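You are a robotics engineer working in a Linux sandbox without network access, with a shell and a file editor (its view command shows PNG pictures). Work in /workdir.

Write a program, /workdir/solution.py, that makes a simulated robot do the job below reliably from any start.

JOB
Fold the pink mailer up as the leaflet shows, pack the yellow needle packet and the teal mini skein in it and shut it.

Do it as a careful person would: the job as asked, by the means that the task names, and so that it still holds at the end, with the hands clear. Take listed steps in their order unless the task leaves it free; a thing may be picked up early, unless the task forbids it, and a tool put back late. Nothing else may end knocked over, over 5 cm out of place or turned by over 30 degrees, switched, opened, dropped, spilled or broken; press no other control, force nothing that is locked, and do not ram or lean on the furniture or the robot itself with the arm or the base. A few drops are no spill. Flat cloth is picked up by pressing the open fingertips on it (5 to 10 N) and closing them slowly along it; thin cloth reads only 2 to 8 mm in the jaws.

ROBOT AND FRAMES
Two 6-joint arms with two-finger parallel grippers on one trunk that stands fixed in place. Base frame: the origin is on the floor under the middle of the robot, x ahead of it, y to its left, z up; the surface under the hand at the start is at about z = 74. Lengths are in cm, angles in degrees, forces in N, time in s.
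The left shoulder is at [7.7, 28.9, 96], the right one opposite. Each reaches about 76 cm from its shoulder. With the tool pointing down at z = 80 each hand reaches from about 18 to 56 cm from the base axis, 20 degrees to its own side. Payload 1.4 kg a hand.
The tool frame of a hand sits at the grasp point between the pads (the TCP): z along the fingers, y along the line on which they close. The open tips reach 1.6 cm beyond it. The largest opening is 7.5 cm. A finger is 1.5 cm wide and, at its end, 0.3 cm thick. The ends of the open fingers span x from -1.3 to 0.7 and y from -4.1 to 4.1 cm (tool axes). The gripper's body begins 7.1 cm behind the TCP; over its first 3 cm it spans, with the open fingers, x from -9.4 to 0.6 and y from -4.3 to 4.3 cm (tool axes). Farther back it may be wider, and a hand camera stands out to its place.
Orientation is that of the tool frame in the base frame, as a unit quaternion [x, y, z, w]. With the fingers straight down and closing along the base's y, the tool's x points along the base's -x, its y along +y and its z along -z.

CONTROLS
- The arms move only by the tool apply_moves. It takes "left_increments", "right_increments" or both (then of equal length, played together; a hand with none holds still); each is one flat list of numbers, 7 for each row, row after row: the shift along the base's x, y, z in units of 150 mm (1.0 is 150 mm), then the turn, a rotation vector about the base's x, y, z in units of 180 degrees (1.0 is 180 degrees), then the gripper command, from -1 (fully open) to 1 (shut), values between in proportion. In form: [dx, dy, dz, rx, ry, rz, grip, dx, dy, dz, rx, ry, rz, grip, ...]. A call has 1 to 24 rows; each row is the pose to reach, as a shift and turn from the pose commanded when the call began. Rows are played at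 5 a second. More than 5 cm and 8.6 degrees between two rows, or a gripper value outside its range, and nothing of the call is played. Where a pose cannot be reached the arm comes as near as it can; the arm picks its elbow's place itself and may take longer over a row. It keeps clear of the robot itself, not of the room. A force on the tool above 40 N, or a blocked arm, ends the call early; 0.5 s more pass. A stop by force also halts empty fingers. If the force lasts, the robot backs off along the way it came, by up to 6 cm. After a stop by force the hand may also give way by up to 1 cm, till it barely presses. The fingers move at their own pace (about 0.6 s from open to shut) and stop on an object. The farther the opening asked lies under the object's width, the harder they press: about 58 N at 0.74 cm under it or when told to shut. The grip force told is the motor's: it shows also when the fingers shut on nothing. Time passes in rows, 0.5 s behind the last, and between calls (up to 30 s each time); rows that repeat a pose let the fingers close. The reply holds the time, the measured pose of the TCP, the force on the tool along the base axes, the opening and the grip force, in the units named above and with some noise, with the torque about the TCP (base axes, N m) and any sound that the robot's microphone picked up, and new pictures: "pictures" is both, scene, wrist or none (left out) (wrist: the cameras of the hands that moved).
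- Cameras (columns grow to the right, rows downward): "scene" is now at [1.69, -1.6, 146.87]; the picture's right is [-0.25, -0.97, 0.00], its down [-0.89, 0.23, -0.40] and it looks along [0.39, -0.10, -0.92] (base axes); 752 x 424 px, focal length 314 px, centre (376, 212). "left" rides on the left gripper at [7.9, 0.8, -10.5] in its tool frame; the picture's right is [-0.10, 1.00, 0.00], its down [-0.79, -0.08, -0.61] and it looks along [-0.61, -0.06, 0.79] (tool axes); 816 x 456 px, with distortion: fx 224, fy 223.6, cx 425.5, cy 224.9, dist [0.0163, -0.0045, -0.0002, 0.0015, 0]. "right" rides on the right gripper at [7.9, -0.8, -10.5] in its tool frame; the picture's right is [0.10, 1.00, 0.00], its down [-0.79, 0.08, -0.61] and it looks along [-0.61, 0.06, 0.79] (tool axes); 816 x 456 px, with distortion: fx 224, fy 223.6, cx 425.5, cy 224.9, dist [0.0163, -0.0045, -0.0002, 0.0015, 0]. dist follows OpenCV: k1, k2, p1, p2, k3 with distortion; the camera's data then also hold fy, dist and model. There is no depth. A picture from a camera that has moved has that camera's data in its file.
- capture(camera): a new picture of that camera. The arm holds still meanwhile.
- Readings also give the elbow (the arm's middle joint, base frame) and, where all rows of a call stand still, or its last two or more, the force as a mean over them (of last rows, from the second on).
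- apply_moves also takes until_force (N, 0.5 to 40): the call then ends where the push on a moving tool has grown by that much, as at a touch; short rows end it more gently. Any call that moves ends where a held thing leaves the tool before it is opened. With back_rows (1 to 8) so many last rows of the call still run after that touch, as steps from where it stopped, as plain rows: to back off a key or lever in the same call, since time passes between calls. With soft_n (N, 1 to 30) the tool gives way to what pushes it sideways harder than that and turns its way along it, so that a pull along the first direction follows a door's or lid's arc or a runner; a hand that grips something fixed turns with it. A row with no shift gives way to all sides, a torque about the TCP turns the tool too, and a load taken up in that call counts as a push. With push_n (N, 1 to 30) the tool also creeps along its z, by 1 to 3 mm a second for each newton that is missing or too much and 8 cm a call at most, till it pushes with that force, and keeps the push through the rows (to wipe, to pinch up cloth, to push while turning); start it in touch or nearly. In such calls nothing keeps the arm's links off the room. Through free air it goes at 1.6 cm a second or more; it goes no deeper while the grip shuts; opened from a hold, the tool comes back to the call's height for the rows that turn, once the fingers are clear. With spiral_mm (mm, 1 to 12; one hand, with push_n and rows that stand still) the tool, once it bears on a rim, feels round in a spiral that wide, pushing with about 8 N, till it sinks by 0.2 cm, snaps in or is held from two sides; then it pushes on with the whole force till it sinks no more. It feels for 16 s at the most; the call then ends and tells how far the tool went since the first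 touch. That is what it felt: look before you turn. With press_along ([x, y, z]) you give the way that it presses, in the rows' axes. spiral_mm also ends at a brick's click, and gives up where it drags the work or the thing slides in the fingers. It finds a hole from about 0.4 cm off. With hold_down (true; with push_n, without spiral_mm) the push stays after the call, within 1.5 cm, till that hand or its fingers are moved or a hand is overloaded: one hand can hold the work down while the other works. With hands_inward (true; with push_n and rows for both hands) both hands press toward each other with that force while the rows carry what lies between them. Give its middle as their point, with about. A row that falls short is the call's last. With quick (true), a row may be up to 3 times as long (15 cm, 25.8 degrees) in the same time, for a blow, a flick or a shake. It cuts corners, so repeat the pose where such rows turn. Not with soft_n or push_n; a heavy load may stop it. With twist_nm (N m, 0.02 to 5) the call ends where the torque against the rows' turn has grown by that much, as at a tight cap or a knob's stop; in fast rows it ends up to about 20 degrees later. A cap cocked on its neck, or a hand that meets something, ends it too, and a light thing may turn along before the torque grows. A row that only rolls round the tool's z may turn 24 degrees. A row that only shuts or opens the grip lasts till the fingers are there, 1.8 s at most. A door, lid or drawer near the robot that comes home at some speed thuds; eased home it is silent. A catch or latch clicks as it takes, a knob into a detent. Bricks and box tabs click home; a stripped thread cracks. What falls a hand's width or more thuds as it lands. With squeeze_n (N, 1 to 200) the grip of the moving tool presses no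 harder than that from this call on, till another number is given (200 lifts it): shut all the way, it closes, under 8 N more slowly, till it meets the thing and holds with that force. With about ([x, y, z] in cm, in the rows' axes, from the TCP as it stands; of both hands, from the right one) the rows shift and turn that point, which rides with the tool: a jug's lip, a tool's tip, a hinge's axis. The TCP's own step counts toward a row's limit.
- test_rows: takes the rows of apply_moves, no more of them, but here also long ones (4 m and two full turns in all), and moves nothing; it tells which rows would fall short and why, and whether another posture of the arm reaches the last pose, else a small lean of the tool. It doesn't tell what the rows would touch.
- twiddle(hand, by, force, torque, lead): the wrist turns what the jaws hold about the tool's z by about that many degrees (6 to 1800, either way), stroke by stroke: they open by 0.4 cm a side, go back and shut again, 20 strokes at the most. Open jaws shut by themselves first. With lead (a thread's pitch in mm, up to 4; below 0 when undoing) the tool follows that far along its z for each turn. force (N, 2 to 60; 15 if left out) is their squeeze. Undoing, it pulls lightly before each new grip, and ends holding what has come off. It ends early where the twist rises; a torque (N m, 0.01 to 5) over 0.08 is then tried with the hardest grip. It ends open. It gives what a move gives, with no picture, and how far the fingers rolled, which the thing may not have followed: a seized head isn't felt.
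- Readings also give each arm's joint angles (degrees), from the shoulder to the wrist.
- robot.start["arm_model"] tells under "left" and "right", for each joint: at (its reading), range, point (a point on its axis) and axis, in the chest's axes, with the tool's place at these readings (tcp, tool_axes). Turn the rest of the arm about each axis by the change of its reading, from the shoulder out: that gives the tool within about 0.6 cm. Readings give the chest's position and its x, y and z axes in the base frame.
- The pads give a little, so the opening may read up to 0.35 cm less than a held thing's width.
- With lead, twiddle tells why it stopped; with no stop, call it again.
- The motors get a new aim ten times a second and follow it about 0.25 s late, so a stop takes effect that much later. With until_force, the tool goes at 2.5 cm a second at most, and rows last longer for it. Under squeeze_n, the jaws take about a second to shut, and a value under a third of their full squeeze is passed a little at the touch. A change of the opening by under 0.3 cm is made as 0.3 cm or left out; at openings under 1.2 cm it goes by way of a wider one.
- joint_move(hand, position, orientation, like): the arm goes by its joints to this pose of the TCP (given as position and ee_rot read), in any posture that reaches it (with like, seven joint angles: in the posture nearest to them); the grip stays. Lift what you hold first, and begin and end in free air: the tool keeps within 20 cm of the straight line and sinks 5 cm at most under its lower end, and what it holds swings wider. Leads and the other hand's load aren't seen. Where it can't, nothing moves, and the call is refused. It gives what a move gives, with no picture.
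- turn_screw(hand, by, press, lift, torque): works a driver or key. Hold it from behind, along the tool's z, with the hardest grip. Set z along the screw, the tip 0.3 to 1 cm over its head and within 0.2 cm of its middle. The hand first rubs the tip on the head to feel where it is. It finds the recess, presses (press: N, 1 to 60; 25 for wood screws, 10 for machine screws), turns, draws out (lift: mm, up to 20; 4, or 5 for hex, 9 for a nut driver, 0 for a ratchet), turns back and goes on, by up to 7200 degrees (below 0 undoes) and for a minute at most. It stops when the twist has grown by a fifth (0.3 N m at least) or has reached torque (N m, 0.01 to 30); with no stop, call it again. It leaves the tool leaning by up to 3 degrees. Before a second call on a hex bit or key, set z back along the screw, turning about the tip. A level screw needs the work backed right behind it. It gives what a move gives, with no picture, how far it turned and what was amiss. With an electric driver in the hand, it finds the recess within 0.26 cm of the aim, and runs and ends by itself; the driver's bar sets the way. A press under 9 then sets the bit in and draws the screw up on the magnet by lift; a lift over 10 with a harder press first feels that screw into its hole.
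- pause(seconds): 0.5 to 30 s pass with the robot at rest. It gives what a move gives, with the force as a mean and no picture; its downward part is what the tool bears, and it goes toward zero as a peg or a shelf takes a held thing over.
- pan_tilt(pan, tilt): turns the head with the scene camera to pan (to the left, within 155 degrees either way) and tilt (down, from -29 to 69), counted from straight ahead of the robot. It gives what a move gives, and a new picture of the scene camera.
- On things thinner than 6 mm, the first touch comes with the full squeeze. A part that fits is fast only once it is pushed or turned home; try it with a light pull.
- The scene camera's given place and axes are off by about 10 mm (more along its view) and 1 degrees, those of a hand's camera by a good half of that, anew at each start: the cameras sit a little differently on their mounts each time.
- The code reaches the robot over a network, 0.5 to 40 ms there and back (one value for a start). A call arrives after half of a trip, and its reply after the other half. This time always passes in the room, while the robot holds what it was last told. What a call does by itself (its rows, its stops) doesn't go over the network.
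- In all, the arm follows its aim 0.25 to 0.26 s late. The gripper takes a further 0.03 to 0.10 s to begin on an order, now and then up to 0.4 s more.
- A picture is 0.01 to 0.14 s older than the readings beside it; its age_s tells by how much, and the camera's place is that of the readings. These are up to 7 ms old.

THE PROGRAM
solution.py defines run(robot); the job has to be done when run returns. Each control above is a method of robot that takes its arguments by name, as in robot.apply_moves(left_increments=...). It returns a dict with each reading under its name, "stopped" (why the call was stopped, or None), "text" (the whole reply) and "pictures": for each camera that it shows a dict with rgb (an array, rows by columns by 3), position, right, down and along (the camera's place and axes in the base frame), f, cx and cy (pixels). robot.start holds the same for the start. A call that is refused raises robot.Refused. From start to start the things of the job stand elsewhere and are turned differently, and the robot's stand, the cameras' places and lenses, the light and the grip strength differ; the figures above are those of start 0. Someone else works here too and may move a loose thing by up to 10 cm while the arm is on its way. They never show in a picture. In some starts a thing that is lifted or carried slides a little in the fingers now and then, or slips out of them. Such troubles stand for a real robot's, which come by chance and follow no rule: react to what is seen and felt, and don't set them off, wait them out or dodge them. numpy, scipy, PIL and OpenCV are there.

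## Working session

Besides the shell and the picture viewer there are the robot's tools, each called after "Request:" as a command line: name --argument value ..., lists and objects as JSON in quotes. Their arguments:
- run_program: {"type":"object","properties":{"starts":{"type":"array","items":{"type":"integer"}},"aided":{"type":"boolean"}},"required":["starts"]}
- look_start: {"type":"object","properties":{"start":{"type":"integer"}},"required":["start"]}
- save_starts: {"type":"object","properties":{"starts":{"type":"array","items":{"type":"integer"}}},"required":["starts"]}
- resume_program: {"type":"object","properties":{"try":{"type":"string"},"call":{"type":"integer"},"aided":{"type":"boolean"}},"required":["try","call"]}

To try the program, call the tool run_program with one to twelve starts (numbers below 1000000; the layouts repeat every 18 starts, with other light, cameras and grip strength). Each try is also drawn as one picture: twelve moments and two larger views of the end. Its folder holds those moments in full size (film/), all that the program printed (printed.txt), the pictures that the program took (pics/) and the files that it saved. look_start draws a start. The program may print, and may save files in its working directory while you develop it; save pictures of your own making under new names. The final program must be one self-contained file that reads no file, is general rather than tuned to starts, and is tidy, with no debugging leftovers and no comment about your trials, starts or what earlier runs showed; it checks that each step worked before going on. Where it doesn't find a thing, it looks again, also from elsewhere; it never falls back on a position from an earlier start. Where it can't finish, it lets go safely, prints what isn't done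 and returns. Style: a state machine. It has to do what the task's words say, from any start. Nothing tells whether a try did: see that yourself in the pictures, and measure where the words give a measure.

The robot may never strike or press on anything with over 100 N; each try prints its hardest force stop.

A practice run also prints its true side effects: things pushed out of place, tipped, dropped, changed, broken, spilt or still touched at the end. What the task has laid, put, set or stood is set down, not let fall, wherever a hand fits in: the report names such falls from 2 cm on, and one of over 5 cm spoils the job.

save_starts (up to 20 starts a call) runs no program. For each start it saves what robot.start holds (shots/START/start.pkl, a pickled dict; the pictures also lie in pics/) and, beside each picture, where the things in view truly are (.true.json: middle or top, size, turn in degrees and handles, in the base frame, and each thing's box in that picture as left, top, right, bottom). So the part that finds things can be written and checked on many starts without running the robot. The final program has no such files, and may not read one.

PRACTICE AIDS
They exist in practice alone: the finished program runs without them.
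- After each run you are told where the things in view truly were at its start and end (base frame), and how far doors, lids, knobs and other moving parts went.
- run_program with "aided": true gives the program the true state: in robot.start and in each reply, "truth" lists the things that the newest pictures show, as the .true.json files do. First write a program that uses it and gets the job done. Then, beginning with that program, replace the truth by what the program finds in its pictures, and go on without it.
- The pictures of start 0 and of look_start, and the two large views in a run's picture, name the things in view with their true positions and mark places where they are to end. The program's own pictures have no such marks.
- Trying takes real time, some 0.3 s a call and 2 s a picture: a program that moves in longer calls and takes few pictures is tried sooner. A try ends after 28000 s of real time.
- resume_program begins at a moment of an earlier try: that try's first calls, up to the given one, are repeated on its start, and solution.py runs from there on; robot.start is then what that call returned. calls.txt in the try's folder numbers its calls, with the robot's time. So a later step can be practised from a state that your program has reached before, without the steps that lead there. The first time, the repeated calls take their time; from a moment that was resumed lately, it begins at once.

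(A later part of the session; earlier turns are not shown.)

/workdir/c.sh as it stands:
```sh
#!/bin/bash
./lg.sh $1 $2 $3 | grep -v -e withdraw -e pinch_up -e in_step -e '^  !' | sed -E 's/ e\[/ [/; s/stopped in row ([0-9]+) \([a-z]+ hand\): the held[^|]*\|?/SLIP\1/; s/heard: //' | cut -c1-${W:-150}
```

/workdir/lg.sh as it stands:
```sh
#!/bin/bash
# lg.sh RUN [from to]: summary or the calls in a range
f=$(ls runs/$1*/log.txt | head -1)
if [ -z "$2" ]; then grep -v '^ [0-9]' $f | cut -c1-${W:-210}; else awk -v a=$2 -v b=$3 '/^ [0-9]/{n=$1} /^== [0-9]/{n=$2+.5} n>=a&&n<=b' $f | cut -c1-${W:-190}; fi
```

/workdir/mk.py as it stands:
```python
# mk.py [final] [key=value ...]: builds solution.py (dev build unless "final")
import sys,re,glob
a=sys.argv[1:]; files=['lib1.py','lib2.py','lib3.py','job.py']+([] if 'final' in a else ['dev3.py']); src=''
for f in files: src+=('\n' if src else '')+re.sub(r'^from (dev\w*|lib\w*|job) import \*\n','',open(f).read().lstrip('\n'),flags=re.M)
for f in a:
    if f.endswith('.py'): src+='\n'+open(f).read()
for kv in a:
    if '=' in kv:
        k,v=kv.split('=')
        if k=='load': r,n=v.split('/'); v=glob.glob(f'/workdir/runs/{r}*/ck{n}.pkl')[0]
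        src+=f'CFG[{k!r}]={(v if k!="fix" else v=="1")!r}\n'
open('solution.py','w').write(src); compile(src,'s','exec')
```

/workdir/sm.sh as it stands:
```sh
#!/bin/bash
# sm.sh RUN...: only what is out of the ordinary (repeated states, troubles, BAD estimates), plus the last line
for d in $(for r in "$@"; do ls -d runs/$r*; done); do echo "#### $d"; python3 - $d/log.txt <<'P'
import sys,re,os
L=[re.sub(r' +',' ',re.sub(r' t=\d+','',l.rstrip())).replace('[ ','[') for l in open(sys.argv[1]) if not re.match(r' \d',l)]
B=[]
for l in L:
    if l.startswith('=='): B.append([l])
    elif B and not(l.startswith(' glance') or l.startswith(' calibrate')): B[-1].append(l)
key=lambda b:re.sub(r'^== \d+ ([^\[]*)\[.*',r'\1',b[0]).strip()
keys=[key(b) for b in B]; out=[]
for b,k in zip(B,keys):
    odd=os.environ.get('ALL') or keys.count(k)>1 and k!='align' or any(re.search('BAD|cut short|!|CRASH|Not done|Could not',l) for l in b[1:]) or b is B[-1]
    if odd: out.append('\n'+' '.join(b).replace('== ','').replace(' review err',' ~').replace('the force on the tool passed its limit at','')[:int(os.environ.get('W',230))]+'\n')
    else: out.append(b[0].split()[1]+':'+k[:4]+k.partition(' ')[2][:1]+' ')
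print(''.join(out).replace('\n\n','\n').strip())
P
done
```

View /workdir/runs/078_start8/film.png

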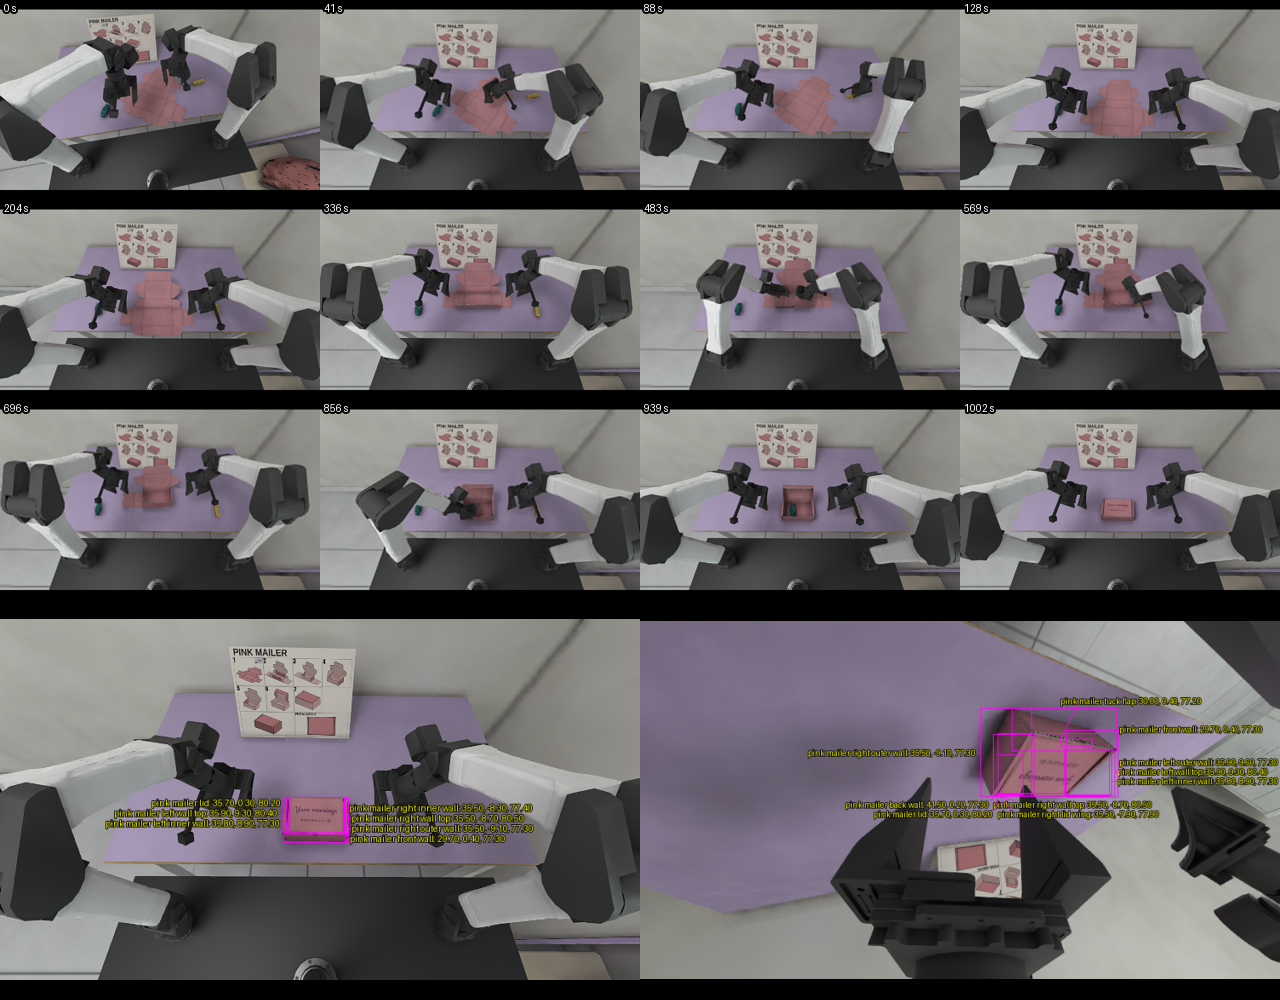

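```bash
cd /workdir; python3 mk.py fix=0 tries=3; tail -3 solution.py
```

```text
    pickle.dump(dict(log=g.log,shots=g.shots,looks=g.looks),open('data.pkl','wb'))
CFG['fix']=False
CFG['tries']='3'
```

Request:
run_program --starts '[20,24,29,30,31]' --aided true

```text
start 20: the program ran to its end; ended at 1008 s after 507 calls; force stops 0; side effects: none; picture: runs/079_start20/film.png
truly, at the start (base frame, cm): pink mailer middle [41.0, -11.4, 74.1], turned 11.0 degrees; yellow needle packet middle [42.4, -32.3, 74.8], turned 80.0 degrees; pink mailer inside top [40.9, -11.0, 74.3], turned 11.0 degrees; teal mini skein middle [51.5, 20.5, 75.7], turned -47.0 degrees; pink mailer left front ear middle [31.3, -22.4, 74.1], turned to -0.0 degrees (shut 90.0, open 0.0); pink mailer left outer wall middle [28.7, -13.8, 74.1], turned to -0.0 degrees (shut 90.0, open 0.0); pink mailer front wall middle [42.7, -20.3, 74.1], turned to 0.0 degrees (shut 90.0, open 0.0); pink mailer left wall top middle [25.3, -14.5, 74.1], turned to 0.0 degrees (shut 90.0, open 0.0); pink mailer left inner wall middle [21.9, -15.1, 74.1], turned to 0.0 degrees (shut 90.0, open 0.0); pink mailer left lid wing middle [27.1, 4.2, 74.1], turned to 0.0 degrees (shut 90.0, open 0.0); pink mailer lid middle [37.5, 6.2, 74.1], turned to -0.0 degrees (shut 90.0, open 0.0); pink mailer left back ear middle [27.8, -4.9, 74.1], turned to 0.0 degrees (shut 90.0, open 0.0); pink mailer tuck flap middle [35.9, 14.6, 74.1], turned to -0.0 degrees (shut 90.0, open 0.0); pink mailer back wall middle [39.2, -2.5, 74.1], turned to -0.0 degrees (shut 90.0, open 0.0); pink mailer right front ear middle [54.1, -17.9, 74.1], turned to -0.0 degrees (shut 90.0, open 0.0); pink mailer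 right outer wall middle [53.2, -9.0, 74.1], turned to -0.0 degrees (shut 90.0, open 0.0)
truly, at the end (base frame, cm): pink mailer right wall top middle [35.2, -9.3, 80.5], turned to 89.2 degrees (shut 90.0, open 0.0); pink mailer left wall top middle [35.5, 8.8, 80.4], turned to 91.1 degrees (shut 90.0, open 0.0); pink mailer right outer wall middle [35.2, -9.6, 77.3], turned to 89.6 degrees (shut 90.0, open 0.0); pink mailer left outer wall middle [35.5, 9.1, 77.3], turned to 89.6 degrees (shut 90.0, open 0.0); pink mailer right lid wing middle [35.3, -8.5, 77.9], turned to 89.1 degrees (shut 90.0, open 0.0); pink mailer right inner wall middle [35.2, -8.9, 77.4], turned to 90.1 degrees (shut 90.0, open 0.0); pink mailer left lid wing middle [35.6, 7.9, 77.9], turned to 89.8 degrees (shut 90.0, open 0.0); pink mailer left inner wall middle [35.5, 8.4, 77.3], turned to 88.3 degrees (shut 90.0, open 0.0); pink mailer lid middle [35.4, -0.3, 80.2], turned to 91.3 degrees (shut 90.0, open 0.0); pink mailer front wall middle [29.4, -0.2, 77.3], turned to 89.3 degrees (shut 90.0, open 0.0); pink mailer tuck flap middle [29.7, -0.2, 77.2], turned to 88.2 degrees (shut 90.0, open 0.0); pink mailer back wall middle [41.2, -0.4, 77.3], turned to 91.0 degrees (shut 90.0, open 0.0)
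truly, parts that move: pink mailer left front ear turns from 90 (shut) to 0 (open) degrees: -0 at the start, -8.2 to 140.7 on the way, 89.5 at the end; pink mailer left outer wall turns from 90 (shut) to 0 (open) degrees: -0 at the start, -0.2 to 90.4 on the way, 89.6 at the end; pink mailer front wall turns from 90 (shut) to 0 (open) degrees: 0 at the start, 0 to 138.8 on the way, 89.3 at the end; pink mailer left wall top turns from 90 (shut) to 0 (open) degrees: 0 at the start, -1.2 to 98.4 on the way, 91.1 at the end; pink mailer left inner wall turns from 90 (shut) to 0 (open) degrees: 0 at the start, 0 to 110.3 on the way, 88.3 at the end; pink mailer left lid wing turns from 90 (shut) to 0 (open) degrees: 0 at the start, 0 to 150 on the way, 89.8 at the end; pink mailer lid turns from 90 (shut) to 0 (open) degrees: -0 at the start, -25.5 to 91.4 on the way, 91.3 at the end; pink mailer left back ear turns from 90 (shut) to 0 (open) degrees: 0 at the start, -1.1 to 141.6 on the way, 89.5 at the end
park packet was cut short: the packet is not in the jaws
Done: the mailer is folded, packed and shut.

start 24: the program ran to its end; ended at 869 s after 404 calls; force stops 0; side effects: none; picture: runs/079_start24/film.png
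truly, at the start (base frame, cm): pink mailer middle [42.3, -0.2, 74.1], turned -72.0 degrees; yellow needle packet middle [32.3, -41.0, 74.8], turned -42.0 degrees; pink mailer inside top [42.7, -0.1, 74.3], turned -72.0 degrees; teal mini skein middle [47.6, 26.1, 75.7], turned -33.0 degrees; pink mailer left front ear middle [30.3, 8.1, 74.1], turned to -0.0 degrees (shut 90.0, open 0.0); pink mailer left outer wall middle [38.5, 11.7, 74.1], turned to -0.0 degrees (shut 90.0, open 0.0); pink mailer left wall top middle [37.4, 15.0, 74.1], turned to 0.0 degrees (shut 90.0, open 0.0); pink mailer left inner wall middle [36.4, 18.3, 74.1], turned to 0.0 degrees (shut 90.0, open 0.0); pink mailer front wall middle [33.8, -3.0, 74.1], turned to 0.0 degrees (shut 90.0, open 0.0); pink mailer left back ear middle [47.3, 13.6, 74.1], turned to 0.0 degrees (shut 90.0, open 0.0); pink mailer back wall middle [51.0, 2.6, 74.1], turned to -0.0 degrees (shut 90.0, open 0.0); pink mailer right front ear middle [37.4, -14.0, 74.1], turned to -0.0 degrees (shut 90.0, open 0.0); pink mailer left lid wing middle [56.3, 15.3, 74.1], turned to 0.0 degrees (shut 90.0, open 0.0); pink mailer right outer wall middle [46.2, -12.1, 74.1], turned to -0.0 degrees (shut 90.0, open 0.0); pink mailer right wall top middle [47.3, -15.4, 74.1], turned to 0.0 degrees (shut 90.0, open 0.0); pink mailer lid middle [59.4, 5.3, 74.1], turned to -0.0 degrees (shut 90.0, open 0.0)
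truly, at the end (base frame, cm): pink mailer middle [46.7, 1.1, 74.1], turned -96.0 degrees; yellow needle packet middle [32.3, -41.0, 74.8], turned -42.0 degrees; pink mailer inside top [47.1, 1.1, 74.3], turned -96.0 degrees; teal mini skein middle [37.5, 37.5, 75.7], turned 1.0 degrees; pink mailer right lid wing middle [51.5, -9.9, 86.3], turned to 15.0 degrees (shut 90.0, open 0.0); pink mailer right wall top middle [45.7, -7.9, 80.4], turned to 91.0 degrees (shut 90.0, open 0.0); pink mailer left front ear middle [44.3, 10.6, 77.2], turned to 85.9 degrees (shut 90.0, open 0.0); pink mailer right outer wall middle [45.7, -8.2, 77.3], turned to 89.5 degrees (shut 90.0, open 0.0); pink mailer left lid wing middle [54.3, 10.9, 86.2], turned to 0.0 degrees (shut 90.0, open 0.0); pink mailer right inner wall middle [45.7, -7.5, 77.3], turned to 88.3 degrees (shut 90.0, open 0.0); pink mailer left inner wall middle [48.7, 20.4, 74.2], turned to 0.2 degrees (shut 90.0, open 0.0); pink mailer left wall top middle [48.4, 17.0, 74.2], turned to 0.4 degrees (shut 90.0, open 0.0); pink mailer right back ear middle [49.1, -8.2, 77.3], turned to 89.5 degrees (shut 90.0, open 0.0); pink mailer left outer wall middle [48.0, 13.5, 74.2], turned to 0.0 degrees (shut 90.0, open 0.0); pink mailer left back ear middle [51.1, 10.0, 77.3], turned to 83.5 degrees (shut 90.0, open 0.0); pink mailer front wall middle [40.7, 1.8, 77.3], turned to 88.6 degrees (shut 90.0, open 0.0)
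truly, parts that move: pink mailer left front ear turns from 90 (shut) to 0 (open) degrees: -0 at the start, -20.2 to 145.3 on the way, 85.9 at the end; pink mailer left outer wall turns from 90 (shut) to 0 (open) degrees: -0 at the start, -0.1 to 0.5 on the way, 0 at the end; pink mailer left wall top turns from 90 (shut) to 0 (open) degrees: 0 at the start, 0 to 0.9 on the way, 0.4 at the end; pink mailer left inner wall turns from 90 (shut) to 0 (open) degrees: 0 at the start, 0 to 0.5 on the way, 0.2 at the end; pink mailer front wall turns from 90 (shut) to 0 (open) degrees: 0 at the start, 0 to 143.6 on the way, 88.6 at the end; pink mailer left back ear turns from 90 (shut) to 0 (open) degrees: 0 at the start, -1 to 141.3 on the way, 83.5 at the end; pink mailer back wall turns from 90 (shut) to 0 (open) degrees: -0 at the start, -0.1 to 138.3 on the way, 87.5 at the end; pink mailer right front ear turns from 90 (shut) to 0 (open) degrees: -0 at the start, -20.2 to 145.3 on the way, 89.5 at the end

start 29: the program ran to its end; ended at 970 s after 487 calls; force stops 0; side effects: none; picture: runs/079_start29/film.png
truly, at the start (base frame, cm): pink mailer middle [45.9, 5.2, 74.1], turned -154.0 degrees; yellow needle packet middle [40.9, -27.5, 74.8], turned -150.0 degrees; pink mailer inside top [46.1, 4.8, 74.3], turned -154.0 degrees; teal mini skein middle [41.2, 26.1, 75.7], turned -36.0 degrees; pink mailer right inner wall middle [28.4, -3.2, 74.1], turned to 0.0 degrees (shut 90.0, open 0.0); pink mailer right back ear middle [39.3, -7.9, 74.1], turned to 0.0 degrees (shut 90.0, open 0.0); pink mailer front wall middle [42.0, 13.3, 74.1], turned to 0.0 degrees (shut 90.0, open 0.0); pink mailer right wall top middle [31.5,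 -1.7, 74.1], turned to 0.0 degrees (shut 90.0, open 0.0); pink mailer right outer wall middle [34.6, -0.2, 74.1], turned to -0.0 degrees (shut 90.0, open 0.0); pink mailer right front ear middle [31.5, 8.2, 74.1], turned to -0.0 degrees (shut 90.0, open 0.0); pink mailer right lid wing middle [44.2, -15.6, 74.1], turned to 0.0 degrees (shut 90.0, open 0.0); pink mailer left front ear middle [52.5, 18.3, 74.1], turned to -0.0 degrees (shut 90.0, open 0.0); pink mailer back wall middle [49.8, -3.0, 74.1], turned to -0.0 degrees (shut 90.0, open 0.0); pink mailer lid middle [53.6, -11.0, 74.1], turned to -0.0 degrees (shut 90.0, open 0.0); pink mailer left outer wall middle [57.2, 10.6, 74.1], turned to -0.0 degrees (shut 90.0, open 0.0); pink mailer left wall top middle [60.3, 12.1, 74.1], turned to 0.0 degrees (shut 90.0, open 0.0)
truly, at the end (base frame, cm): pink mailer right wall top middle [36.4, -8.3, 80.5], turned to 89.3 degrees (shut 90.0, open 0.0); pink mailer left wall top middle [36.8, 9.7, 80.5], turned to 89.9 degrees (shut 90.0, open 0.0); pink mailer right outer wall middle [36.4, -8.7, 77.3], turned to 89.6 degrees (shut 90.0, open 0.0); pink mailer left outer wall middle [36.9, 10.1, 77.3], turned to 89.6 degrees (shut 90.0, open 0.0); pink mailer right lid wing middle [36.5, -7.5, 77.9], turned to 89.1 degrees (shut 90.0, open 0.0); pink mailer right inner wall middle [36.4, -7.9, 77.4], turned to 90.1 degrees (shut 90.0, open 0.0); pink mailer left lid wing middle [36.9, 8.8, 77.9], turned to 91.4 degrees (shut 90.0, open 0.0); pink mailer left inner wall middle [36.8, 9.3, 77.4], turned to 89.5 degrees (shut 90.0, open 0.0); pink mailer lid middle [36.7, 0.7, 80.2], turned to 91.2 degrees (shut 90.0, open 0.0); pink mailer front wall middle [30.7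, 0.9, 77.3], turned to 89.3 degrees (shut 90.0, open 0.0); pink mailer tuck flap middle [31.0, 0.8, 77.2], turned to 88.3 degrees (shut 90.0, open 0.0); pink mailer back wall middle [42.5, 0.5, 77.3], turned to 91.1 degrees (shut 90.0, open 0.0)
truly, parts that move: pink mailer right inner wall turns from 90 (shut) to 0 (open) degrees: 0 at the start, 0 to 112.4 on the way, 90.1 at the end; pink mailer right back ear turns from 90 (shut) to 0 (open) degrees: 0 at the start, -10.1 to 142.5 on the way, 89.5 at the end; pink mailer front wall turns from 90 (shut) to 0 (open) degrees: 0 at the start, 0 to 139.4 on the way, 89.3 at the end; pink mailer right wall top turns from 90 (shut) to 0 (open) degrees: 0 at the start, -1.2 to 90.3 on the way, 89.3 at the end; pink mailer right outer wall turns from 90 (shut) to 0 (open) degrees: -0 at the start, -0.2 to 90.4 on the way, 89.6 at the end; pink mailer right front ear turns from 90 (shut) to 0 (open) degrees: -0 at the start, -9.4 to 143.7 on the way, 89.5 at the end; pink mailer right lid wing turns from 90 (shut) to 0 (open) degrees: 0 at the start, 0 to 146.5 on the way, 89.1 at the end; pink mailer left front ear turns from 90 (shut) to 0 (open) degrees: -0 at the start, -9.4 to 142.3 on the way, 89.5 at the end
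park packet was cut short: the packet is not in the jaws
Done: the mailer is folded, packed and shut.

start 30: the program ran to its end; ended at 523 s after 264 calls; force stops 1, the hardest at 40 N; side effects: none; picture: runs/079_start30/film.png
truly, at the start (base frame, cm): pink mailer middle [43.4, 0.4, 74.1], turned -160.0 degrees; yellow needle packet middle [46.4, -37.1, 74.8], turned 10.0 degrees; pink mailer inside top [43.6, 0.1, 74.3], turned -160.0 degrees; teal mini skein middle [50.6, 23.7, 75.7], turned 23.0 degrees; pink mailer right lid wing middle [39.7, -20.1, 74.1], turned to 0.0 degrees (shut 90.0, open 0.0); pink mailer right back ear middle [35.5, -11.9, 74.1], turned to 0.0 degrees (shut 90.0, open 0.0); pink mailer lid middle [49.5, -16.4, 74.1], turned to -0.0 degrees (shut 90.0, open 0.0); pink mailer back wall middle [46.5, -8.1, 74.1], turned to -0.0 degrees (shut 90.0, open 0.0); pink mailer tuck flap middle [52.4, -24.4, 74.1], turned to -0.0 degrees (shut 90.0, open 0.0); pink mailer right outer wall middle [31.7, -3.8, 74.1], turned to -0.0 degrees (shut 90.0, open 0.0); pink mailer right wall top middle [28.4, -5.0, 74.1], turned to -0.0 degrees (shut 90.0, open 0.0); pink mailer right inner wall middle [25.2, -6.2, 74.1], turned to 0.0 degrees (shut 90.0, open 0.0); pink mailer left lid wing middle [59.5, -12.9, 74.1], turned to 0.0 degrees (shut 90.0, open 0.0); pink mailer left back ear middle [57.4, -4.0, 74.1], turned to 0.0 degrees (shut 90.0, open 0.0); pink mailer right front ear middle [29.5, 4.9, 74.1], turned to -0.0 degrees (shut 90.0, open 0.0); pink mailer front wall middle [40.4, 8.9, 74.1], turned to 0.0 degrees (shut 90.0, open 0.0)
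truly, at the end (base frame, cm): pink mailer middle [45.3, 1.4, 74.1], turned -89.0 degrees; yellow needle packet middle [46.4, -37.1, 74.8], turned 10.0 degrees; pink mailer inside top [45.7, 1.4, 74.3], turned -89.0 degrees; teal mini skein middle [35.8, 38.3, 75.7], turned -2.0 degrees; pink mailer left front ear middle [38.3, 12.9, 77.0], turned to -0.7 degrees (shut 90.0, open 0.0); pink mailer right lid wing middle [52.3, -9.0, 86.2], turned to 18.0 degrees (shut 90.0, open 0.0); pink mailer right front ear middle [41.1, -7.9, 77.8], turned to 85.0 degrees (shut 90.0, open 0.0); pink mailer left lid wing middle [52.8, 12.0, 86.1], turned to 0.2 degrees (shut 90.0, open 0.0); pink mailer left inner wall middle [45.0, 20.8, 74.2], turned to 0.2 degrees (shut 90.0, open 0.0); pink mailer right inner wall middle [45.5, -18.1, 74.2], turned to -0.0 degrees (shut 90.0, open 0.0); pink mailer left wall top middle [45.1, 17.3, 74.2], turned to 0.3 degrees (shut 90.0, open 0.0); pink mailer right wall top middle [45.4, -14.6, 74.2], turned to 0.6 degrees (shut 90.0, open 0.0); pink mailer left outer wall middle [45.1, 13.9, 74.2], turned to 0.0 degrees (shut 90.0, open 0.0); pink mailer right outer wall middle [45.4, -11.1, 74.2], turned to 0.0 degrees (shut 90.0, open 0.0); pink mailer right back ear middle [50.9, -10.1, 77.3], turned to 17.6 degrees (shut 90.0, open 0.0); pink mailer left back ear middle [51.5, 13.0, 77.1], turned to -0.9 degrees (shut 90.0, open 0.0)
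truly, parts that move: pink mailer right lid wing turns from 90 (shut) to 0 (open) degrees: 0 at the start, 0 to 35.7 on the way, 18 at the end; pink mailer right back ear turns from 90 (shut) to 0 (open) degrees: 0 at the start, -8.6 to 17.6 on the way, 17.6 at the end; pink mailer lid turns from 90 (shut) to 0 (open) degrees: -0 at the start, -0.1 to 2.2 on the way, -0.1 at the end; pink mailer back wall turns from 90 (shut) to 0 (open) degrees: -0 at the start, -0.1 to 140.4 on the way, 81.6 at the end; pink mailer tuck flap turns from 90 (shut) to 0 (open) degrees: -0 at the start, -2.7 to 0.3 on the way, -0.9 at the end; pink mailer right outer wall turns from 90 (shut) to 0 (open) degrees: -0 at the start, -0 to 6.6 on the way, 0 at the end; pink mailer right wall top turns from 90 (shut) to 0 (open) degrees: -0 at the start, -0.1 to 2.3 on the way, 0.6 at the end; pink mailer right inner wall turns from 90 (shut) to 0 (open) degrees: 0 at the start, 0 to 0.2 on the way, -0 at the end
raise_front was cut short: stopped in row 4 (right hand): the force on the tool passed its limit at 40 N (the reading

start 31: the program ran to its end; ended at 949 s after 478 calls; force stops 0; side effects: none; picture: runs/079_start31/film.png
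truly, at the start (base frame, cm): pink mailer middle [46.7, 12.5, 74.1], turned -131.0 degrees; yellow needle packet middle [47.0, -12.0, 74.8], turned -40.0 degrees; pink mailer inside top [47.0, 12.2, 74.3], turned -131.0 degrees; teal mini skein middle [52.3, 33.0, 75.7], turned -1.0 degrees; pink mailer left front ear middle [47.5, 27.1, 74.1], turned to -0.0 degrees (shut 90.0, open 0.0); pink mailer front wall middle [39.9, 18.4, 74.1], turned to 0.0 degrees (shut 90.0, open 0.0)
truly, at the end (base frame, cm): pink mailer right wall top middle [35.9, -9.0, 80.5], turned to 89.4 degrees (shut 90.0, open 0.0); pink mailer left wall top middle [36.4, 9.1, 80.4], turned to 90.6 degrees (shut 90.0, open 0.0); pink mailer right outer wall middle [35.9, -9.3, 77.3], turned to 89.6 degrees (shut 90.0, open 0.0); pink mailer right lid wing middle [36.0, -8.2, 77.9], turned to 89.1 degrees (shut 90.0, open 0.0); pink mailer right inner wall middle [35.9, -8.6, 77.4], turned to 90.0 degrees (shut 90.0, open 0.0); pink mailer left outer wall middle [36.5, 9.4, 77.3], turned to 89.6 degrees (shut 90.0, open 0.0); pink mailer left lid wing middle [36.5, 8.2, 77.9], turned to 90.7 degrees (shut 90.0, open 0.0); pink mailer left inner wall middle [36.4, 8.7, 77.3], turned to 88.7 degrees (shut 90.0, open 0.0); pink mailer lid middle [36.2, 0.0, 80.2], turned to 91.5 degrees (shut 90.0, open 0.0); pink mailer front wall middle [30.2, 0.2, 77.3], turned to 89.3 degrees (shut 90.0, open 0.0); pink mailer tuck flap middle [30.6, 0.2, 77.2], turned to 88.1 degrees (shut 90.0, open 0.0); pink mailer back wall middle [42.0, -0.1, 77.3], turned to 90.8 degrees (shut 90.0, open 0.0)
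truly, parts that move: pink mailer left front ear turns from 90 (shut) to 0 (open) degrees: -0 at the start, -11.9 to 142.7 on the way, 89.5 at the end; pink mailer front wall turns from 90 (shut) to 0 (open) degrees: 0 at the start, 0 to 140.6 on the way, 89.3 at the end; pink mailer right front ear turns from 90 (shut) to 0 (open) degrees: -0 at the start, -11.9 to 142 on the way, 89.5 at the end; pink mailer left outer wall turns from 90 (shut) to 0 (open) degrees: -0 at the start, -0.2 to 90 on the way, 89.6 at the end; pink mailer left wall top turns from 90 (shut) to 0 (open) degrees: 0 at the start, -1.3 to 98.2 on the way, 90.6 at the end; pink mailer left inner wall turns from 90 (shut) to 0 (open) degrees: 0 at the start, 0 to 109 on the way, 88.7 at the end; pink mailer left back ear turns from 90 (shut) to 0 (open) degrees: 0 at the start, -1.1 to 142.5 on the way, 89.5 at the end; pink mailer back wall turns from 90 (shut) to 0 (open) degrees: -0 at the start, -0.1 to 141.1 on the way, 90.8 at the end
Done: the mailer is folded, packed and shut.
```

```bash
cd /workdir; W=260 ./sm.sh 079
```

```text
#### runs/079_start20
0:expl 5:cali 49:parks 
65 park packet [41. -11.4 11. ]  park packet was cut short: the packet is not in the jaws  ~[0.3 0.4 0.3]
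78:alig 91:alig 104:alig 117:alig 130:lift 159:set_ 176:rais 210:foldr 235:foldl 260:squa 272:rollr 336:rolll 382:bend 406:bendr 429:bendl 452:packs 470:packp 489:shut 
end 507 [35.3 -0.3 -91. ] base=0 front=89 back=91 lid=91 flap=88 RFE=90 RBE=90 RO=90 RT=89 RI=90 RW=89 LFE=90 LBE=90 LO=90 LT=91 LI=88 LW=90 cpu=34
#### runs/079_start24
0:expl 5:cali 49:parks 65:alig 78:alig 91:lift 121:set_ 138:rais 172:foldr 196:foldl 219:squa 
231 roll_side right [45.9 0.9 -95. ] front=86 back=92 RFE=86 RBE=85 RW=15 LFE=86 LBE=84  ~[-0.2 0.3 0.4] RBE=85/90 RT=88/80 RI=92/99
295 roll_side right [46.2 0.9 -94. ] front=88 back=87 lid=-2 RFE=90 RBE=90 RO=90 RT=80 RI=99 RW=15 LFE=86 LBE=84  BAD ~[-0.2 0.3 0.6] RBE=84/90 RT=51/90 RI=35/89
351 roll_side right [46.4 1. -95. ] front=88 back=87 lid=-2 RFE=90 RBE=90 RO=90 RT=90 RI=89 RW=15 LFE=86 LBE=84  BAD glance err[-0.4 0.2 0.6] RBE=84/90 RT=51/90 RI=35/89  BAD ~[-0.3 0.3 0.3] RBE=82/90 RT=52/91 RI=35/88
end 404 [46.7 1.1 -96. ] base=0 front=89 back=88 lid=-2 flap=-1 RFE=90 RBE=90 RO=90 RT=91 RI=88 RW=15 LFE=86 LBE=84 LO=0 LT=0 LI=0 LW=0 cpu=27
#### runs/079_start29
0:expl 5:cali 49:parks 
65 park packet [45.9 5.2 -154. ]  park packet was cut short: the packet is not in the jaws  ~[-0.3 -0.4 -0.4]
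78 park packet [45.9 5.2 -154. ]   ~[-0.3 -0.4 -0.3] packet[-0.5 -0.4 -29. ]
94:alig 107:alig 120:lift 150:set_ 167:rais 201:foldr 226:foldl 251:squa 263:rollr 318:rolll 365:bend 389:bendr 412:bendl 
435 pack skein [36.4 0.8 -89. ] front=90 back=89 lid=-9 flap=63 RW=88 LW=92  BAD ~[-0.1 -0.6 -0.4] RW=93/88
453 pack packet [36.4 0.8 -89. ] front=90 back=89 lid=-9 flap=63 RW=88 LW=92  BAD glance err[-0.1 -0.5 -0.3] RW=93/88  ~[-0.1 -0.5 -0.3] RW=91/88
472:shut 
end 487 [36.6 0.7 -91. ] base=0 front=89 back=91 lid=91 flap=88 RFE=90 RBE=90 RO=90 RT=89 RI=90 RW=89 LFE=90 LBE=90 LO=90 LT=90 LI=90 LW=91 cpu=33
#### runs/079_start30
0:expl 5:cali 49:parks 65:alig 78:alig 91:alig 104:lift 133:set_ 
150 raise_front [43.5 0.9 -89. ] front=1 back=83 flap=-1 RFE=1 RT=1 RW=18 LBE=-1 raise_front was cut short: stopped in row 4 (right hand):  40 N (the readings are from  ~[0.6 -0.9 0.1]
169 raise_front [44.5 1.1 -89. ] back=78 flap=-1 RFE=1 RW=18 LBE=-1  ~[0.5 -0.9 -0.7]
203 fold_ears right [45.2 1.4 -89. ] front=79 back=76 flap=-1 RW=18 LBE=-1  ~[0.5 -0.9 -0.6]
227 fold_ears right [45.2 1.4 -89. ] front=74 back=82 flap=-1 RFE=85 RBE=16 RW=18 LBE=-1  ~[0.6 -0.9 -0.7]
245 fold_ears right [45.2 1.4 -89. ] front=74 back=81 RFE=85 RBE=17 RW=18  ~[0.5 -1. -0.6]
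end 264 [45.3 1.4 -89. ] base=0 front=74 back=82 lid=-0 flap=-1 RFE=85 RBE=18 RO=0 RT=1 RI=-0 RW=18 LFE=-1 LBE=-1 LO=0 LT=0 LI=0 LW=0 cpu=22
#### runs/079_start31
0:expl 5:cali 49:parks 65:parkp 81:alig 94:alig 107:alig 120:lift 150:set_ 167:rais 201:foldr 226:foldl 251:squa 263:rollr 309:rolll 356:bend 380:bendr 403:bendl 426:packs 444:packp 463:shut 
end 478 [36.2 0. -92. ] base=0 front=89 back=91 lid=92 flap=88 RFE=90 RBE=90 RO=90 RT=89 RI=90 RW=89 LFE=90 LBE=90 LO=90 LT=91 LI=89 LW=91 cpu=32
```

```bash
cd /workdir; W=170 ./c.sh 079_start24 231 350
```

```text
== 231 roll_side right [ 45.9   0.9 -95. ] front=86 back=92 RFE=86 RBE=85 RW=15 LFE=86 LBE=84 t=474
 glance err[-0.3 0.3 0.5] 
 236 bear_down:4 R[16.3 -3.1 -0.2] [0.5 -1.1 -0.6] f[1 -2 25] w7.5 
 242 roll_side:22 R[19.7 -3. 14. ] [0.3 0.5 -0. ] f[1 -2 0] w7.5 
 243 hold_base:5 L[-2.9 0.4 2.1] [0.1 -0.1 0.1] f[0 -2 1] w0.0 back=79 
 244 hold_base:7 L[-3. 0.3 0.6] [-0. -0.2 -0.1] f[0 -1 1] w0.0 
 245 bear_down:4 L[-3.1 -0. 0.1] [-0.1 -0.5 -0.3] f[-2 -1 20] w0.0 
 246 bear_down:4 L[-3.1 -0. 0.2] [-0.1 -0.5 -0.4] f[-1 -1 18] w0.0 
 247 roll_side:27 R[23.6 -0.3 4.4] [0.3 0.2 -0.4] f[1 -2 1] w0.0 
 glance err[-0.4 0.4 0.7] 
 250 feel_table:2 R[23.6 -0. 0.2] [0.4 0.5 -0.6] f[0 0 1] w0.0 
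 251 roll_side:30 R[20.2 -0.7 5.2] [-0.2 -0.2 0. ] f[0 1 -1] w0.0 RO=12 RT=6 RI=25 
 252 roll_side:31 R[8.8 -1.2 8.7] [-0.1 -0.7 -0.4] f[1 -1 2] w7.5 RFE=90 RBE=90 RO=90 RI=23 
 253 roll_side:34 R[6.3 -0.7 4.8] [0.1 -0.2 -0.3] f[0 -1 5] w5.6 RBE=94 RT=64 RI=68 
 254 roll_side:37 RBE=89 RO=88 RI=76 
 255 roll_side:38 R[6.3 0.8 3.2] [-0.1 -0.4 -0.1] f[0 -2 1] w3.7 RT=60 RI=89 
 256 press_tabs:15 R[8.1 -4. 7.6] [0.3 -0.7 -0.3] f[0 -3 0] w3.7 RT=56 RI=97 tab[593 123]
 257 press_tabs:16 R[9.2 -3.7 7.6] [0.2 -0.4 -0. ] f[-2 -2 4] w0.8 [46.1 0.9 -94. ] back=81 RO=90 RT=59 RI=120 tab[866 46]
 258 press_tabs:17 tab[867 46]
 259 press_tabs:20 R[9.2 -3.7 7.4] [0.2 -0.4 0.1] f[6 -9 17] w0.8 tab[867 46]
 260 bear:4 R[9.2 -3.7 7.2] [0.2 -0.4 -0.1] f[2 -6 26] w0.8 tab[868 45]
 261 press_tabs:23 tab[867 45]
 262 bear:4 R[9.2 -3.8 7.1] [0.2 -0.5 -0.2] f[-2 -5 24] w1.2 [46.1 0.9 -93. ] RT=67 RI=110 tab[833 39]
 263 bear:4 R[9.2 -4. 6.9] [0.2 -0.7 -0.4] f[-2 -4 26] w1.2 RT=70 RI=107 tab[834 36]
 264 press_tabs:23 tab[835 36]
 265 bear:4 R[9.3 -4.2 6.8] [0.3 -0.9 -0.5] f[0 -1 27] w0.9 RI=110 tab[868 34]
 266 press_tabs:23 tab[868 34]
 267 bear:4 R[9.3 -4.2 6.8] [0.3 -0.9 -0.5] f[0 2 25] w0.9 tab[868 34]
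 268 press_tabs:23 tab[868 34]
 269 bear:4 R[9.2 -4.2 6.6] [0.2 -0.9 -0.7] f[-1 2 25] w1.3 tab[853 35]
 270 press_tabs:23 tab[853 35]
 271 bear:4 R[9.3 -4.4 6.5] [0.3 -1.1 -0.8] f[-1 4 26] w0.9 tab[867 34]
 272 press_tabs:23 tab[867 34]
 273 bear:4 R[9.3 -4.3 6.5] [0.3 -1. -0.8] f[2 -4 26] w0.9 tab[867 34]
 274 press_tabs:23 tab[867 34]
 275 bear:4 R[9.2 -4.4 6.5] [0.2 -1.1 -0.8] f[-2 3 26] w1.2 tab[852 35]
 276 press_tabs:23 tab[851 35]
 277 bear:4 R[9.2 -4.4 6.4] [0.2 -1.1 -0.9] f[1 0 26] w0.9 tab[867 34]
 278 press_tabs:23 tab[867 34]
 279 bear:4 R[9.3 -4.4 6.4] [0.3 -1.1 -0.9] f[2 1 27] w0.9 tab[868 33]
 280 press_tabs:23 tab[868 33]
 281 bear:4 R[9.2 -4.3 6.4] [0.2 -1. -0.9] f[1 -1 29] w1.3 RT=70 tab[851 35]
 282 press_tabs:23 tab[850 35]
 283 bear:4 R[9.3 -4.4 6.4] [0.3 -1.1 -0.9] f[-1 2 28] w0.8 RT=71 tab[868 33]
 284 press_tabs:23 tab[868 33]
 285 bear:4 R[9.3 -4.3 6.4] [0.3 -1. -0.9] f[-2 2 27] w0.9 RT=76 RI=104 tab[867 28]
 286 press_tabs:36 R[8.3 -3.2 8.4] [-0.1 0.1 0.1] f[1 0 -1] w2.6 front=88 back=86 RT=81 RI=98 click, click | tab[855 22]
 287 press_tabs:37 R[8.2 -2.9 14.5] [-0.1 0.4 0.2] f[1 -1 -1] w2.6 lid=-1 tab[855 23]
 review err[-0.2 0.3 0.4] RBE=85/90 RT=88/80 RI=92/99
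== 295 roll_side right [ 46.2   0.9 -94. ] front=88 back=87 lid=-2 RFE=90 RBE=90 RO=90 RT=80 RI=99 RW=15 LFE=86 LBE=84 t=624
 296 hold_base:5 L[-2.8 0.5 2.2] [0.2 -0. 0.2] f[-1 -1 0] w0.0 [46.2 0.9 -94. ] t1 
 297 hold_base:7 L[-3. 0.3 0.7] [0. -0.2 -0. ] f[-1 0 1] w0.0 [46.3 0.9 -94. ] t1 
 298 bear_down:4 L[-3.1 -0. 0.1] [-0.1 -0.5 -0.3] f[-1 0 18] w0.0 
 299 roll_side:27 R[23.7 -0.3 4.5] [0.4 0.2 -0.3] f[0 -1 0] w0.0 
 glance err[-0.4 0.4 0.6] back=84/87 lid=1/-3 RBE=85/90 RT=87/80 RI=92/99
 302 feel_table:2 R[23.5 -0. 0.4] [0.3 0.5 -0.4] f[0 -1 1] w0.0 
 303 roll_side:30 R[20.1 -0.6 5.3] [-0.3 -0.1 0.2] f[0 1 -1] w0.0 
 304 roll_side:31 R[8.9 -1.2 8.5] [-0.1 -0.7 -0.6] f[-1 -1 1] w7.5 
 305 roll_side:34 R[7.3 -1.5 3.9] [1.2 -1. -1.2] f[1 -1 1] w5.6 
 306 roll_side:37 
 307 roll_side:38 R[7. 0.9 3.1] [0.5 -0.3 -0.2] f[1 -2 1] w3.7 
 308 press_tabs:15 R[8.1 -3.6 7.7] [0.3 -0.3 -0.2] f[1 0 1] w3.7 tab[855 23]
 309 press_tabs:16 R[9.1 -3.2 7.7] [0.1 0.1 0.1] f[-1 1 0] w0.9 RT=79 RI=102 tab[868 24]
 310 press_tabs:17 tab[869 24]
 311 press_tabs:20 R[9.1 -3.2 7.5] [0.1 0.1 0.2] f[2 -6 8] w0.9 tab[868 24]
 312 bear:4 R[9.2 -3.3 7.1] [0.2 -0. -0.2] f[-2 1 16] w0.9 tab[868 24]
 313 bear:4 R[9.2 -3.4 7. ] [0.2 -0.1 -0.3] f[2 -4 20] w0.9 tab[868 24]
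 314 bear:4 R[9.4 -3.7 6.7] [0.4 -0.4 -0.6] f[-1 1 26] w0.9 tab[868 24]
 315 press_tabs:23 tab[867 23]
 316 bear:4 R[9.2 -3.8 6.6] [0.2 -0.5 -0.7] f[-1 2 24] w1.2 RT=91 RI=89 tab[865 10]
 317 bear:4 R[9.4 -3.8 6.5] [0.4 -0.5 -0.8] f[0 1 25] w1.2 tab[865 10]
 318 press_tabs:23 tab[865 10]
 319 bear:4 R[9.3 -3.8 6.4] [0.3 -0.5 -0.9] f[2 -4 24] w0.9 tab[869 8]
 320 bear:4 R[9.4 -4. 6.3] [0.4 -0.7 -1. ] f[-3 6 23] w0.9 tab[870 9]
 321 bear:4 R[9.4 -4. 6.2] [0.4 -0.7 -1.1] f[1 1 25] w0.9 tab[869 9]
 322 press_tabs:23 tab[869 9]
 323 bear:4 R[9.5 -4. 6.1] [0.5 -0.7 -1.2] f[0 1 27] w0.9 tab[867 9]
 324 press_tabs:23 tab[867 9]
 325 bear:4 R[9.4 -4. 6.1] [0.4 -0.7 -1.2] f[-2 2 27] w1.2 tab[856 10]
 326 press_tabs:23 tab[856 10]
 327 bear:4 R[9.4 -4. 6.2] [0.4 -0.7 -1.1] f[4 -4 27] w0.9 tab[869 8]
 328 press_tabs:23 tab[869 8]
 329 bear:4 R[9.5 -4. 6.1] [0.5 -0.7 -1.2] f[-2 4 28] w0.9 tab[869 9]
 330 press_tabs:23 tab[869 9]
 331 bear:4 R[9.4 -3.9 6.2] [0.4 -0.6 -1.1] f[0 0 27] w1.2 tab[855 9]
 332 press_tabs:23 tab[855 9]
 333 bear:4 R[9.6 -3.9 6.2] [0.6 -0.6 -1.1] f[0 2 29] w0.9 tab[869 8]
 334 press_tabs:23 tab[869 8]
 335 bear:4 R[9.6 -3.9 6.2] [0.6 -0.6 -1.1] f[0 0 30] w0.9 tab[867 8]
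 336 press_tabs:23 tab[867 8]
 337 bear:4 R[9.4 -3.9 6.2] [0.4 -0.6 -1.1] f[-1 -1 28] w1.2 tab[855 9]
 338 press_tabs:23 tab[855 9]
 339 bear:4 R[9.4 -3.9 6.2] [0.4 -0.6 -1.1] f[2 -1 29] w0.9 tab[869 7]
 340 press_tabs:23 tab[869 7]
 341 bear:4 R[9.5 -3.9 6.2] [0.5 -0.6 -1.1] f[1 -2 29] w0.9 tab[868 7]
 342 press_tabs:36 R[8.2 -3.2 8.3] [-0.1 0.1 -0. ] f[0 0 -2] w2.6 tab[855 9]
 343 press_tabs:37 R[8.1 -3. 14.4] [-0.2 0.3 0.1] f[0 1 -1] w2.6 RT=90 RI=89 tab[855 11]
 BAD review err[-0.2 0.3 0.6] RBE=84/90 RT=51/90 RI=35/89
```

```bash
cd /workdir; ./lg.sh 079_start30 | cut -c1-170; W=170 ./lg.sh 079_start30 150 160;  W=170 ./c.sh 079_start30 203 244
```

```text
== 0 explore [  43.4    0.4 -160. ]  t=0
== 5 calibrate [  43.4    0.4 -160. ]  t=9
 calibrate err[ 0.6 -0.7 -0.3] 
  offsets [ 0.1  0.6  0.1  3.4  0.2  2.1  0.1 -0.2  0.2 -6.8  2.3 -2.8] flat 32.5 near 24.5
 review err[ 0.7 -0.8 -0.4] 
== 49 park skein [  43.4    0.4 -160. ]  t=60
 review err[ 0.6 -0.8 -0.3] 
== 65 align [  43.4    0.4 -160. ]  t=80
 glance err[ 0.6 -0.7 -0.3] 
 review err[ 0.5 -0.9 -0.6] 
== 78 align [  38.8    1.1 -130. ]  t=96
 glance err[ 0.4 -0.6 -0.6] 
 review err[ 0.5 -0.8 -0.5] 
== 91 align [ 33.2   1.2 -96. ]  t=112
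 glance err[ 0.5 -0.8 -0.4] 
 review err[ 0.5 -0.8 -0.7] 
== 104 lift_back [ 32.4   0.8 -91. ]  t=126
 glance err[ 0.6 -0.7 -0.6] 
 review err[ 0.5 -0.9 -0.6] 
== 133 set_back [ 32.8   0.6 -90. ] back=49 flap=-2 RW=18 t=202
 glance err[ 0.5 -0.9 -0.5] 
 review err[ 0.5 -0.9 -0.7] 
== 150 raise_front [ 43.5   0.9 -89. ] front=1 back=83 flap=-1 RFE=1 RT=1 RW=18 LBE=-1 t=244
 glance err[ 0.4 -0.8 -0.7] 
raise_front was cut short: stopped in row 4 (right hand): the force on the tool passed its limit at 40 N (the readings are from
 review err[ 0.6 -0.9 0.1] 
== 169 raise_front [ 44.5   1.1 -89. ] back=78 flap=-1 RFE=1 RW=18 LBE=-1 t=271
 glance err[ 0.5 -0.8 0.1] 
 review err[ 0.5 -0.9 -0.7] 
== 203 fold_ears right [ 45.2   1.4 -89. ] front=79 back=76 flap=-1 RW=18 LBE=-1 t=360
 review err[ 0.5 -0.9 -0.6] 
== 227 fold_ears right [ 45.2   1.4 -89. ] front=74 back=82 flap=-1 RFE=85 RBE=16 RW=18 LBE=-1 t=428
 review err[ 0.6 -0.9 -0.7] 
== 245 fold_ears right [ 45.2   1.4 -89. ] front=74 back=81 RFE=85 RBE=17 RW=18 t=475
 review err[ 0.5 -1. -0.6] 
== end 264 [ 45.3   1.4 -89. ] base=0 front=74 back=82 lid=-0 flap=-1 RFE=85 RBE=18 RO=0 RT=1 RI=-0 RW=18 LFE=-1 LBE=-1 LO=0 LT=0 LI=0 LW=0 t=523 cpu=22
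== 150 raise_front [ 43.5   0.9 -89. ] front=1 back=83 flap=-1 RFE=1 RT=1 RW=18 LBE=-1 t=244
 151 raise_front:19 R[10.2 -8. 10. ] e[0.2 0. 0. ] f[0 -1 -1] w7.5 
 152 pinch_up:11 R[6.3 -5.6 2.5] e[0.3 -0.4 -0.2] f[0 0 1] w7.5 back=80 
 glance err[ 0.4 -0.8 -0.7] 
 155 pinch_up:13 R[6.1 -5.3 0.6] e[0.1 -0.2 -0.1] f[0 0 1] w7.5 
 156 bear_down:4 R[6.5 -5.7 -0. ] e[0.5 -0.6 -0.4] f[2 -2 27] w7.5 
 157 bear_down:4 R[6.6 -5.8 -0.2] e[0.6 -0.6 -0.6] f[3 -1 26] w7.5 
 158 bear_down:4 R[6.5 -5.6 -0.1] e[0.5 -0.5 -0.5] f[4 -4 25] w7.4 
 159 pinch_up:18 R[6.2 -5.3 0.4] e[0.2 -0.1 0. ] f[2 -4 9] w6.5 stopped in row 4 (right hand): the force on the tool passed its limit 
raise_front was cut short: stopped in row 4 (right hand): the force on the tool passed its limit at 40 N (the readings are from
 160 back_off:6 L[-20.7 -5.5 21.6] e[-0. 0.2 0. ] f[0 -1 -1] w7.5 
== 203 fold_ears right [ 45.2   1.4 -89. ] front=79 back=76 flap=-1 RW=18 LBE=-1 t=360
 204 hold_base:5 L[-2. 0.4 2. ] [0. -0.1 0. ] f[-1 -2 0] w0.0 
 205 hold_base:7 L[-2.1 0.2 0.7] [-0.1 -0.3 -0. ] f[0 -2 4] w0.0 
 206 bear_down:4 L[-2.1 -0.2 0.2] [-0.1 -0.7 -0.2] f[-2 -2 21] w0.0 
 207 bear_down:4 L[-2.1 -0.2 0.3] [-0.1 -0.7 -0.3] f[0 -1 18] w0.0 
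 208 fold_ears:18 R[17.7 8.3 3.7] [0. -0.3 0.1] f[0 -2 0] w0.0 
 209 fold_ears:21 R[12.6 8.8 3.2] [-0.1 0.1 0.6] f[0 -1 0] w0.0 
 210 fold_ears:22 R[5.8 3.9 3.1] [-0.1 0.6 0.5] f[0 -2 1] w0.0 back=82 RBE=16 
 211 fold_ears:23 
 212 fold_ears:24 R[11.8 3.3 2.7] [-0.1 0.3 0.1] f[0 -2 1] w0.0 
 213 fold_ears:25 R[14. 3.3 8.9] [0.1 0.2 0.3] f[0 2 1] w0.0 
 214 fold_ears:20 R[13. -8.4 8.3] [-0. -0.4 -0.3] f[1 1 1] w0.0 
 215 fold_ears:21 R[13.1 -8.4 2.5] [0.1 -0.4 -0.1] f[1 1 1] w0.0 
 216 fold_ears:22 R[5.8 -3.5 2.6] [-0.1 -0.2 0. ] f[1 -1 2] w0.0 front=74 RFE=142 
 217 fold_ears:23 RFE=143 
 218 fold_ears:24 R[12. -3.5 2.5] [0.1 -0.4 -0.1] f[-1 2 -1] w0.0 RFE=85 
 219 fold_ears:25 R[14. -2.7 8.6] [0.2 0.4 -0. ] f[0 0 0] w0.0 
 review err[ 0.5 -0.9 -0.6] 
== 227 fold_ears right [ 45.2   1.4 -89. ] front=74 back=82 flap=-1 RFE=85 RBE=16 RW=18 LBE=-1 t=428
 228 hold_base:5 L[-1.7 0.2 2.1] [0.3 -0.3 0.1] f[0 -1 0] w0.0 
 229 hold_base:7 L[-2.1 0.3 0.6] [-0.1 -0.2 -0.1] f[-2 -1 5] w0.0 
 230 bear_down:4 L[-2.1 -0.2 0.2] [-0.1 -0.7 -0.3] f[-2 -2 21] w0.0 
 231 bear_down:4 L[-2.1 -0.2 0.2] [-0.1 -0.7 -0.4] f[-2 -2 19] w0.0 
 232 fold_ears:18 R[17.4 8.4 3.2] [-0.2 -0.2 -0.4] f[1 2 -1] w0.0 
 233 fold_ears:21 R[12.6 8.9 3.1] [-0.1 0.3 0.5] f[-1 -2 0] w0.0 
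 234 fold_ears:22 R[5.6 4. 3.1] [-0.3 0.7 0.5] f[0 -1 1] w0.0 
 235 fold_ears:23 
 236 fold_ears:24 R[11.9 3.4 2.5] [0. 0.3 -0.1] f[0 -2 1] w0.0 
 237 fold_ears:25 R[13.7 3.3 8.6] [-0.2 0.2 0. ] f[0 0 -1] w0.0 
 review err[ 0.6 -0.9 -0.7] 
```

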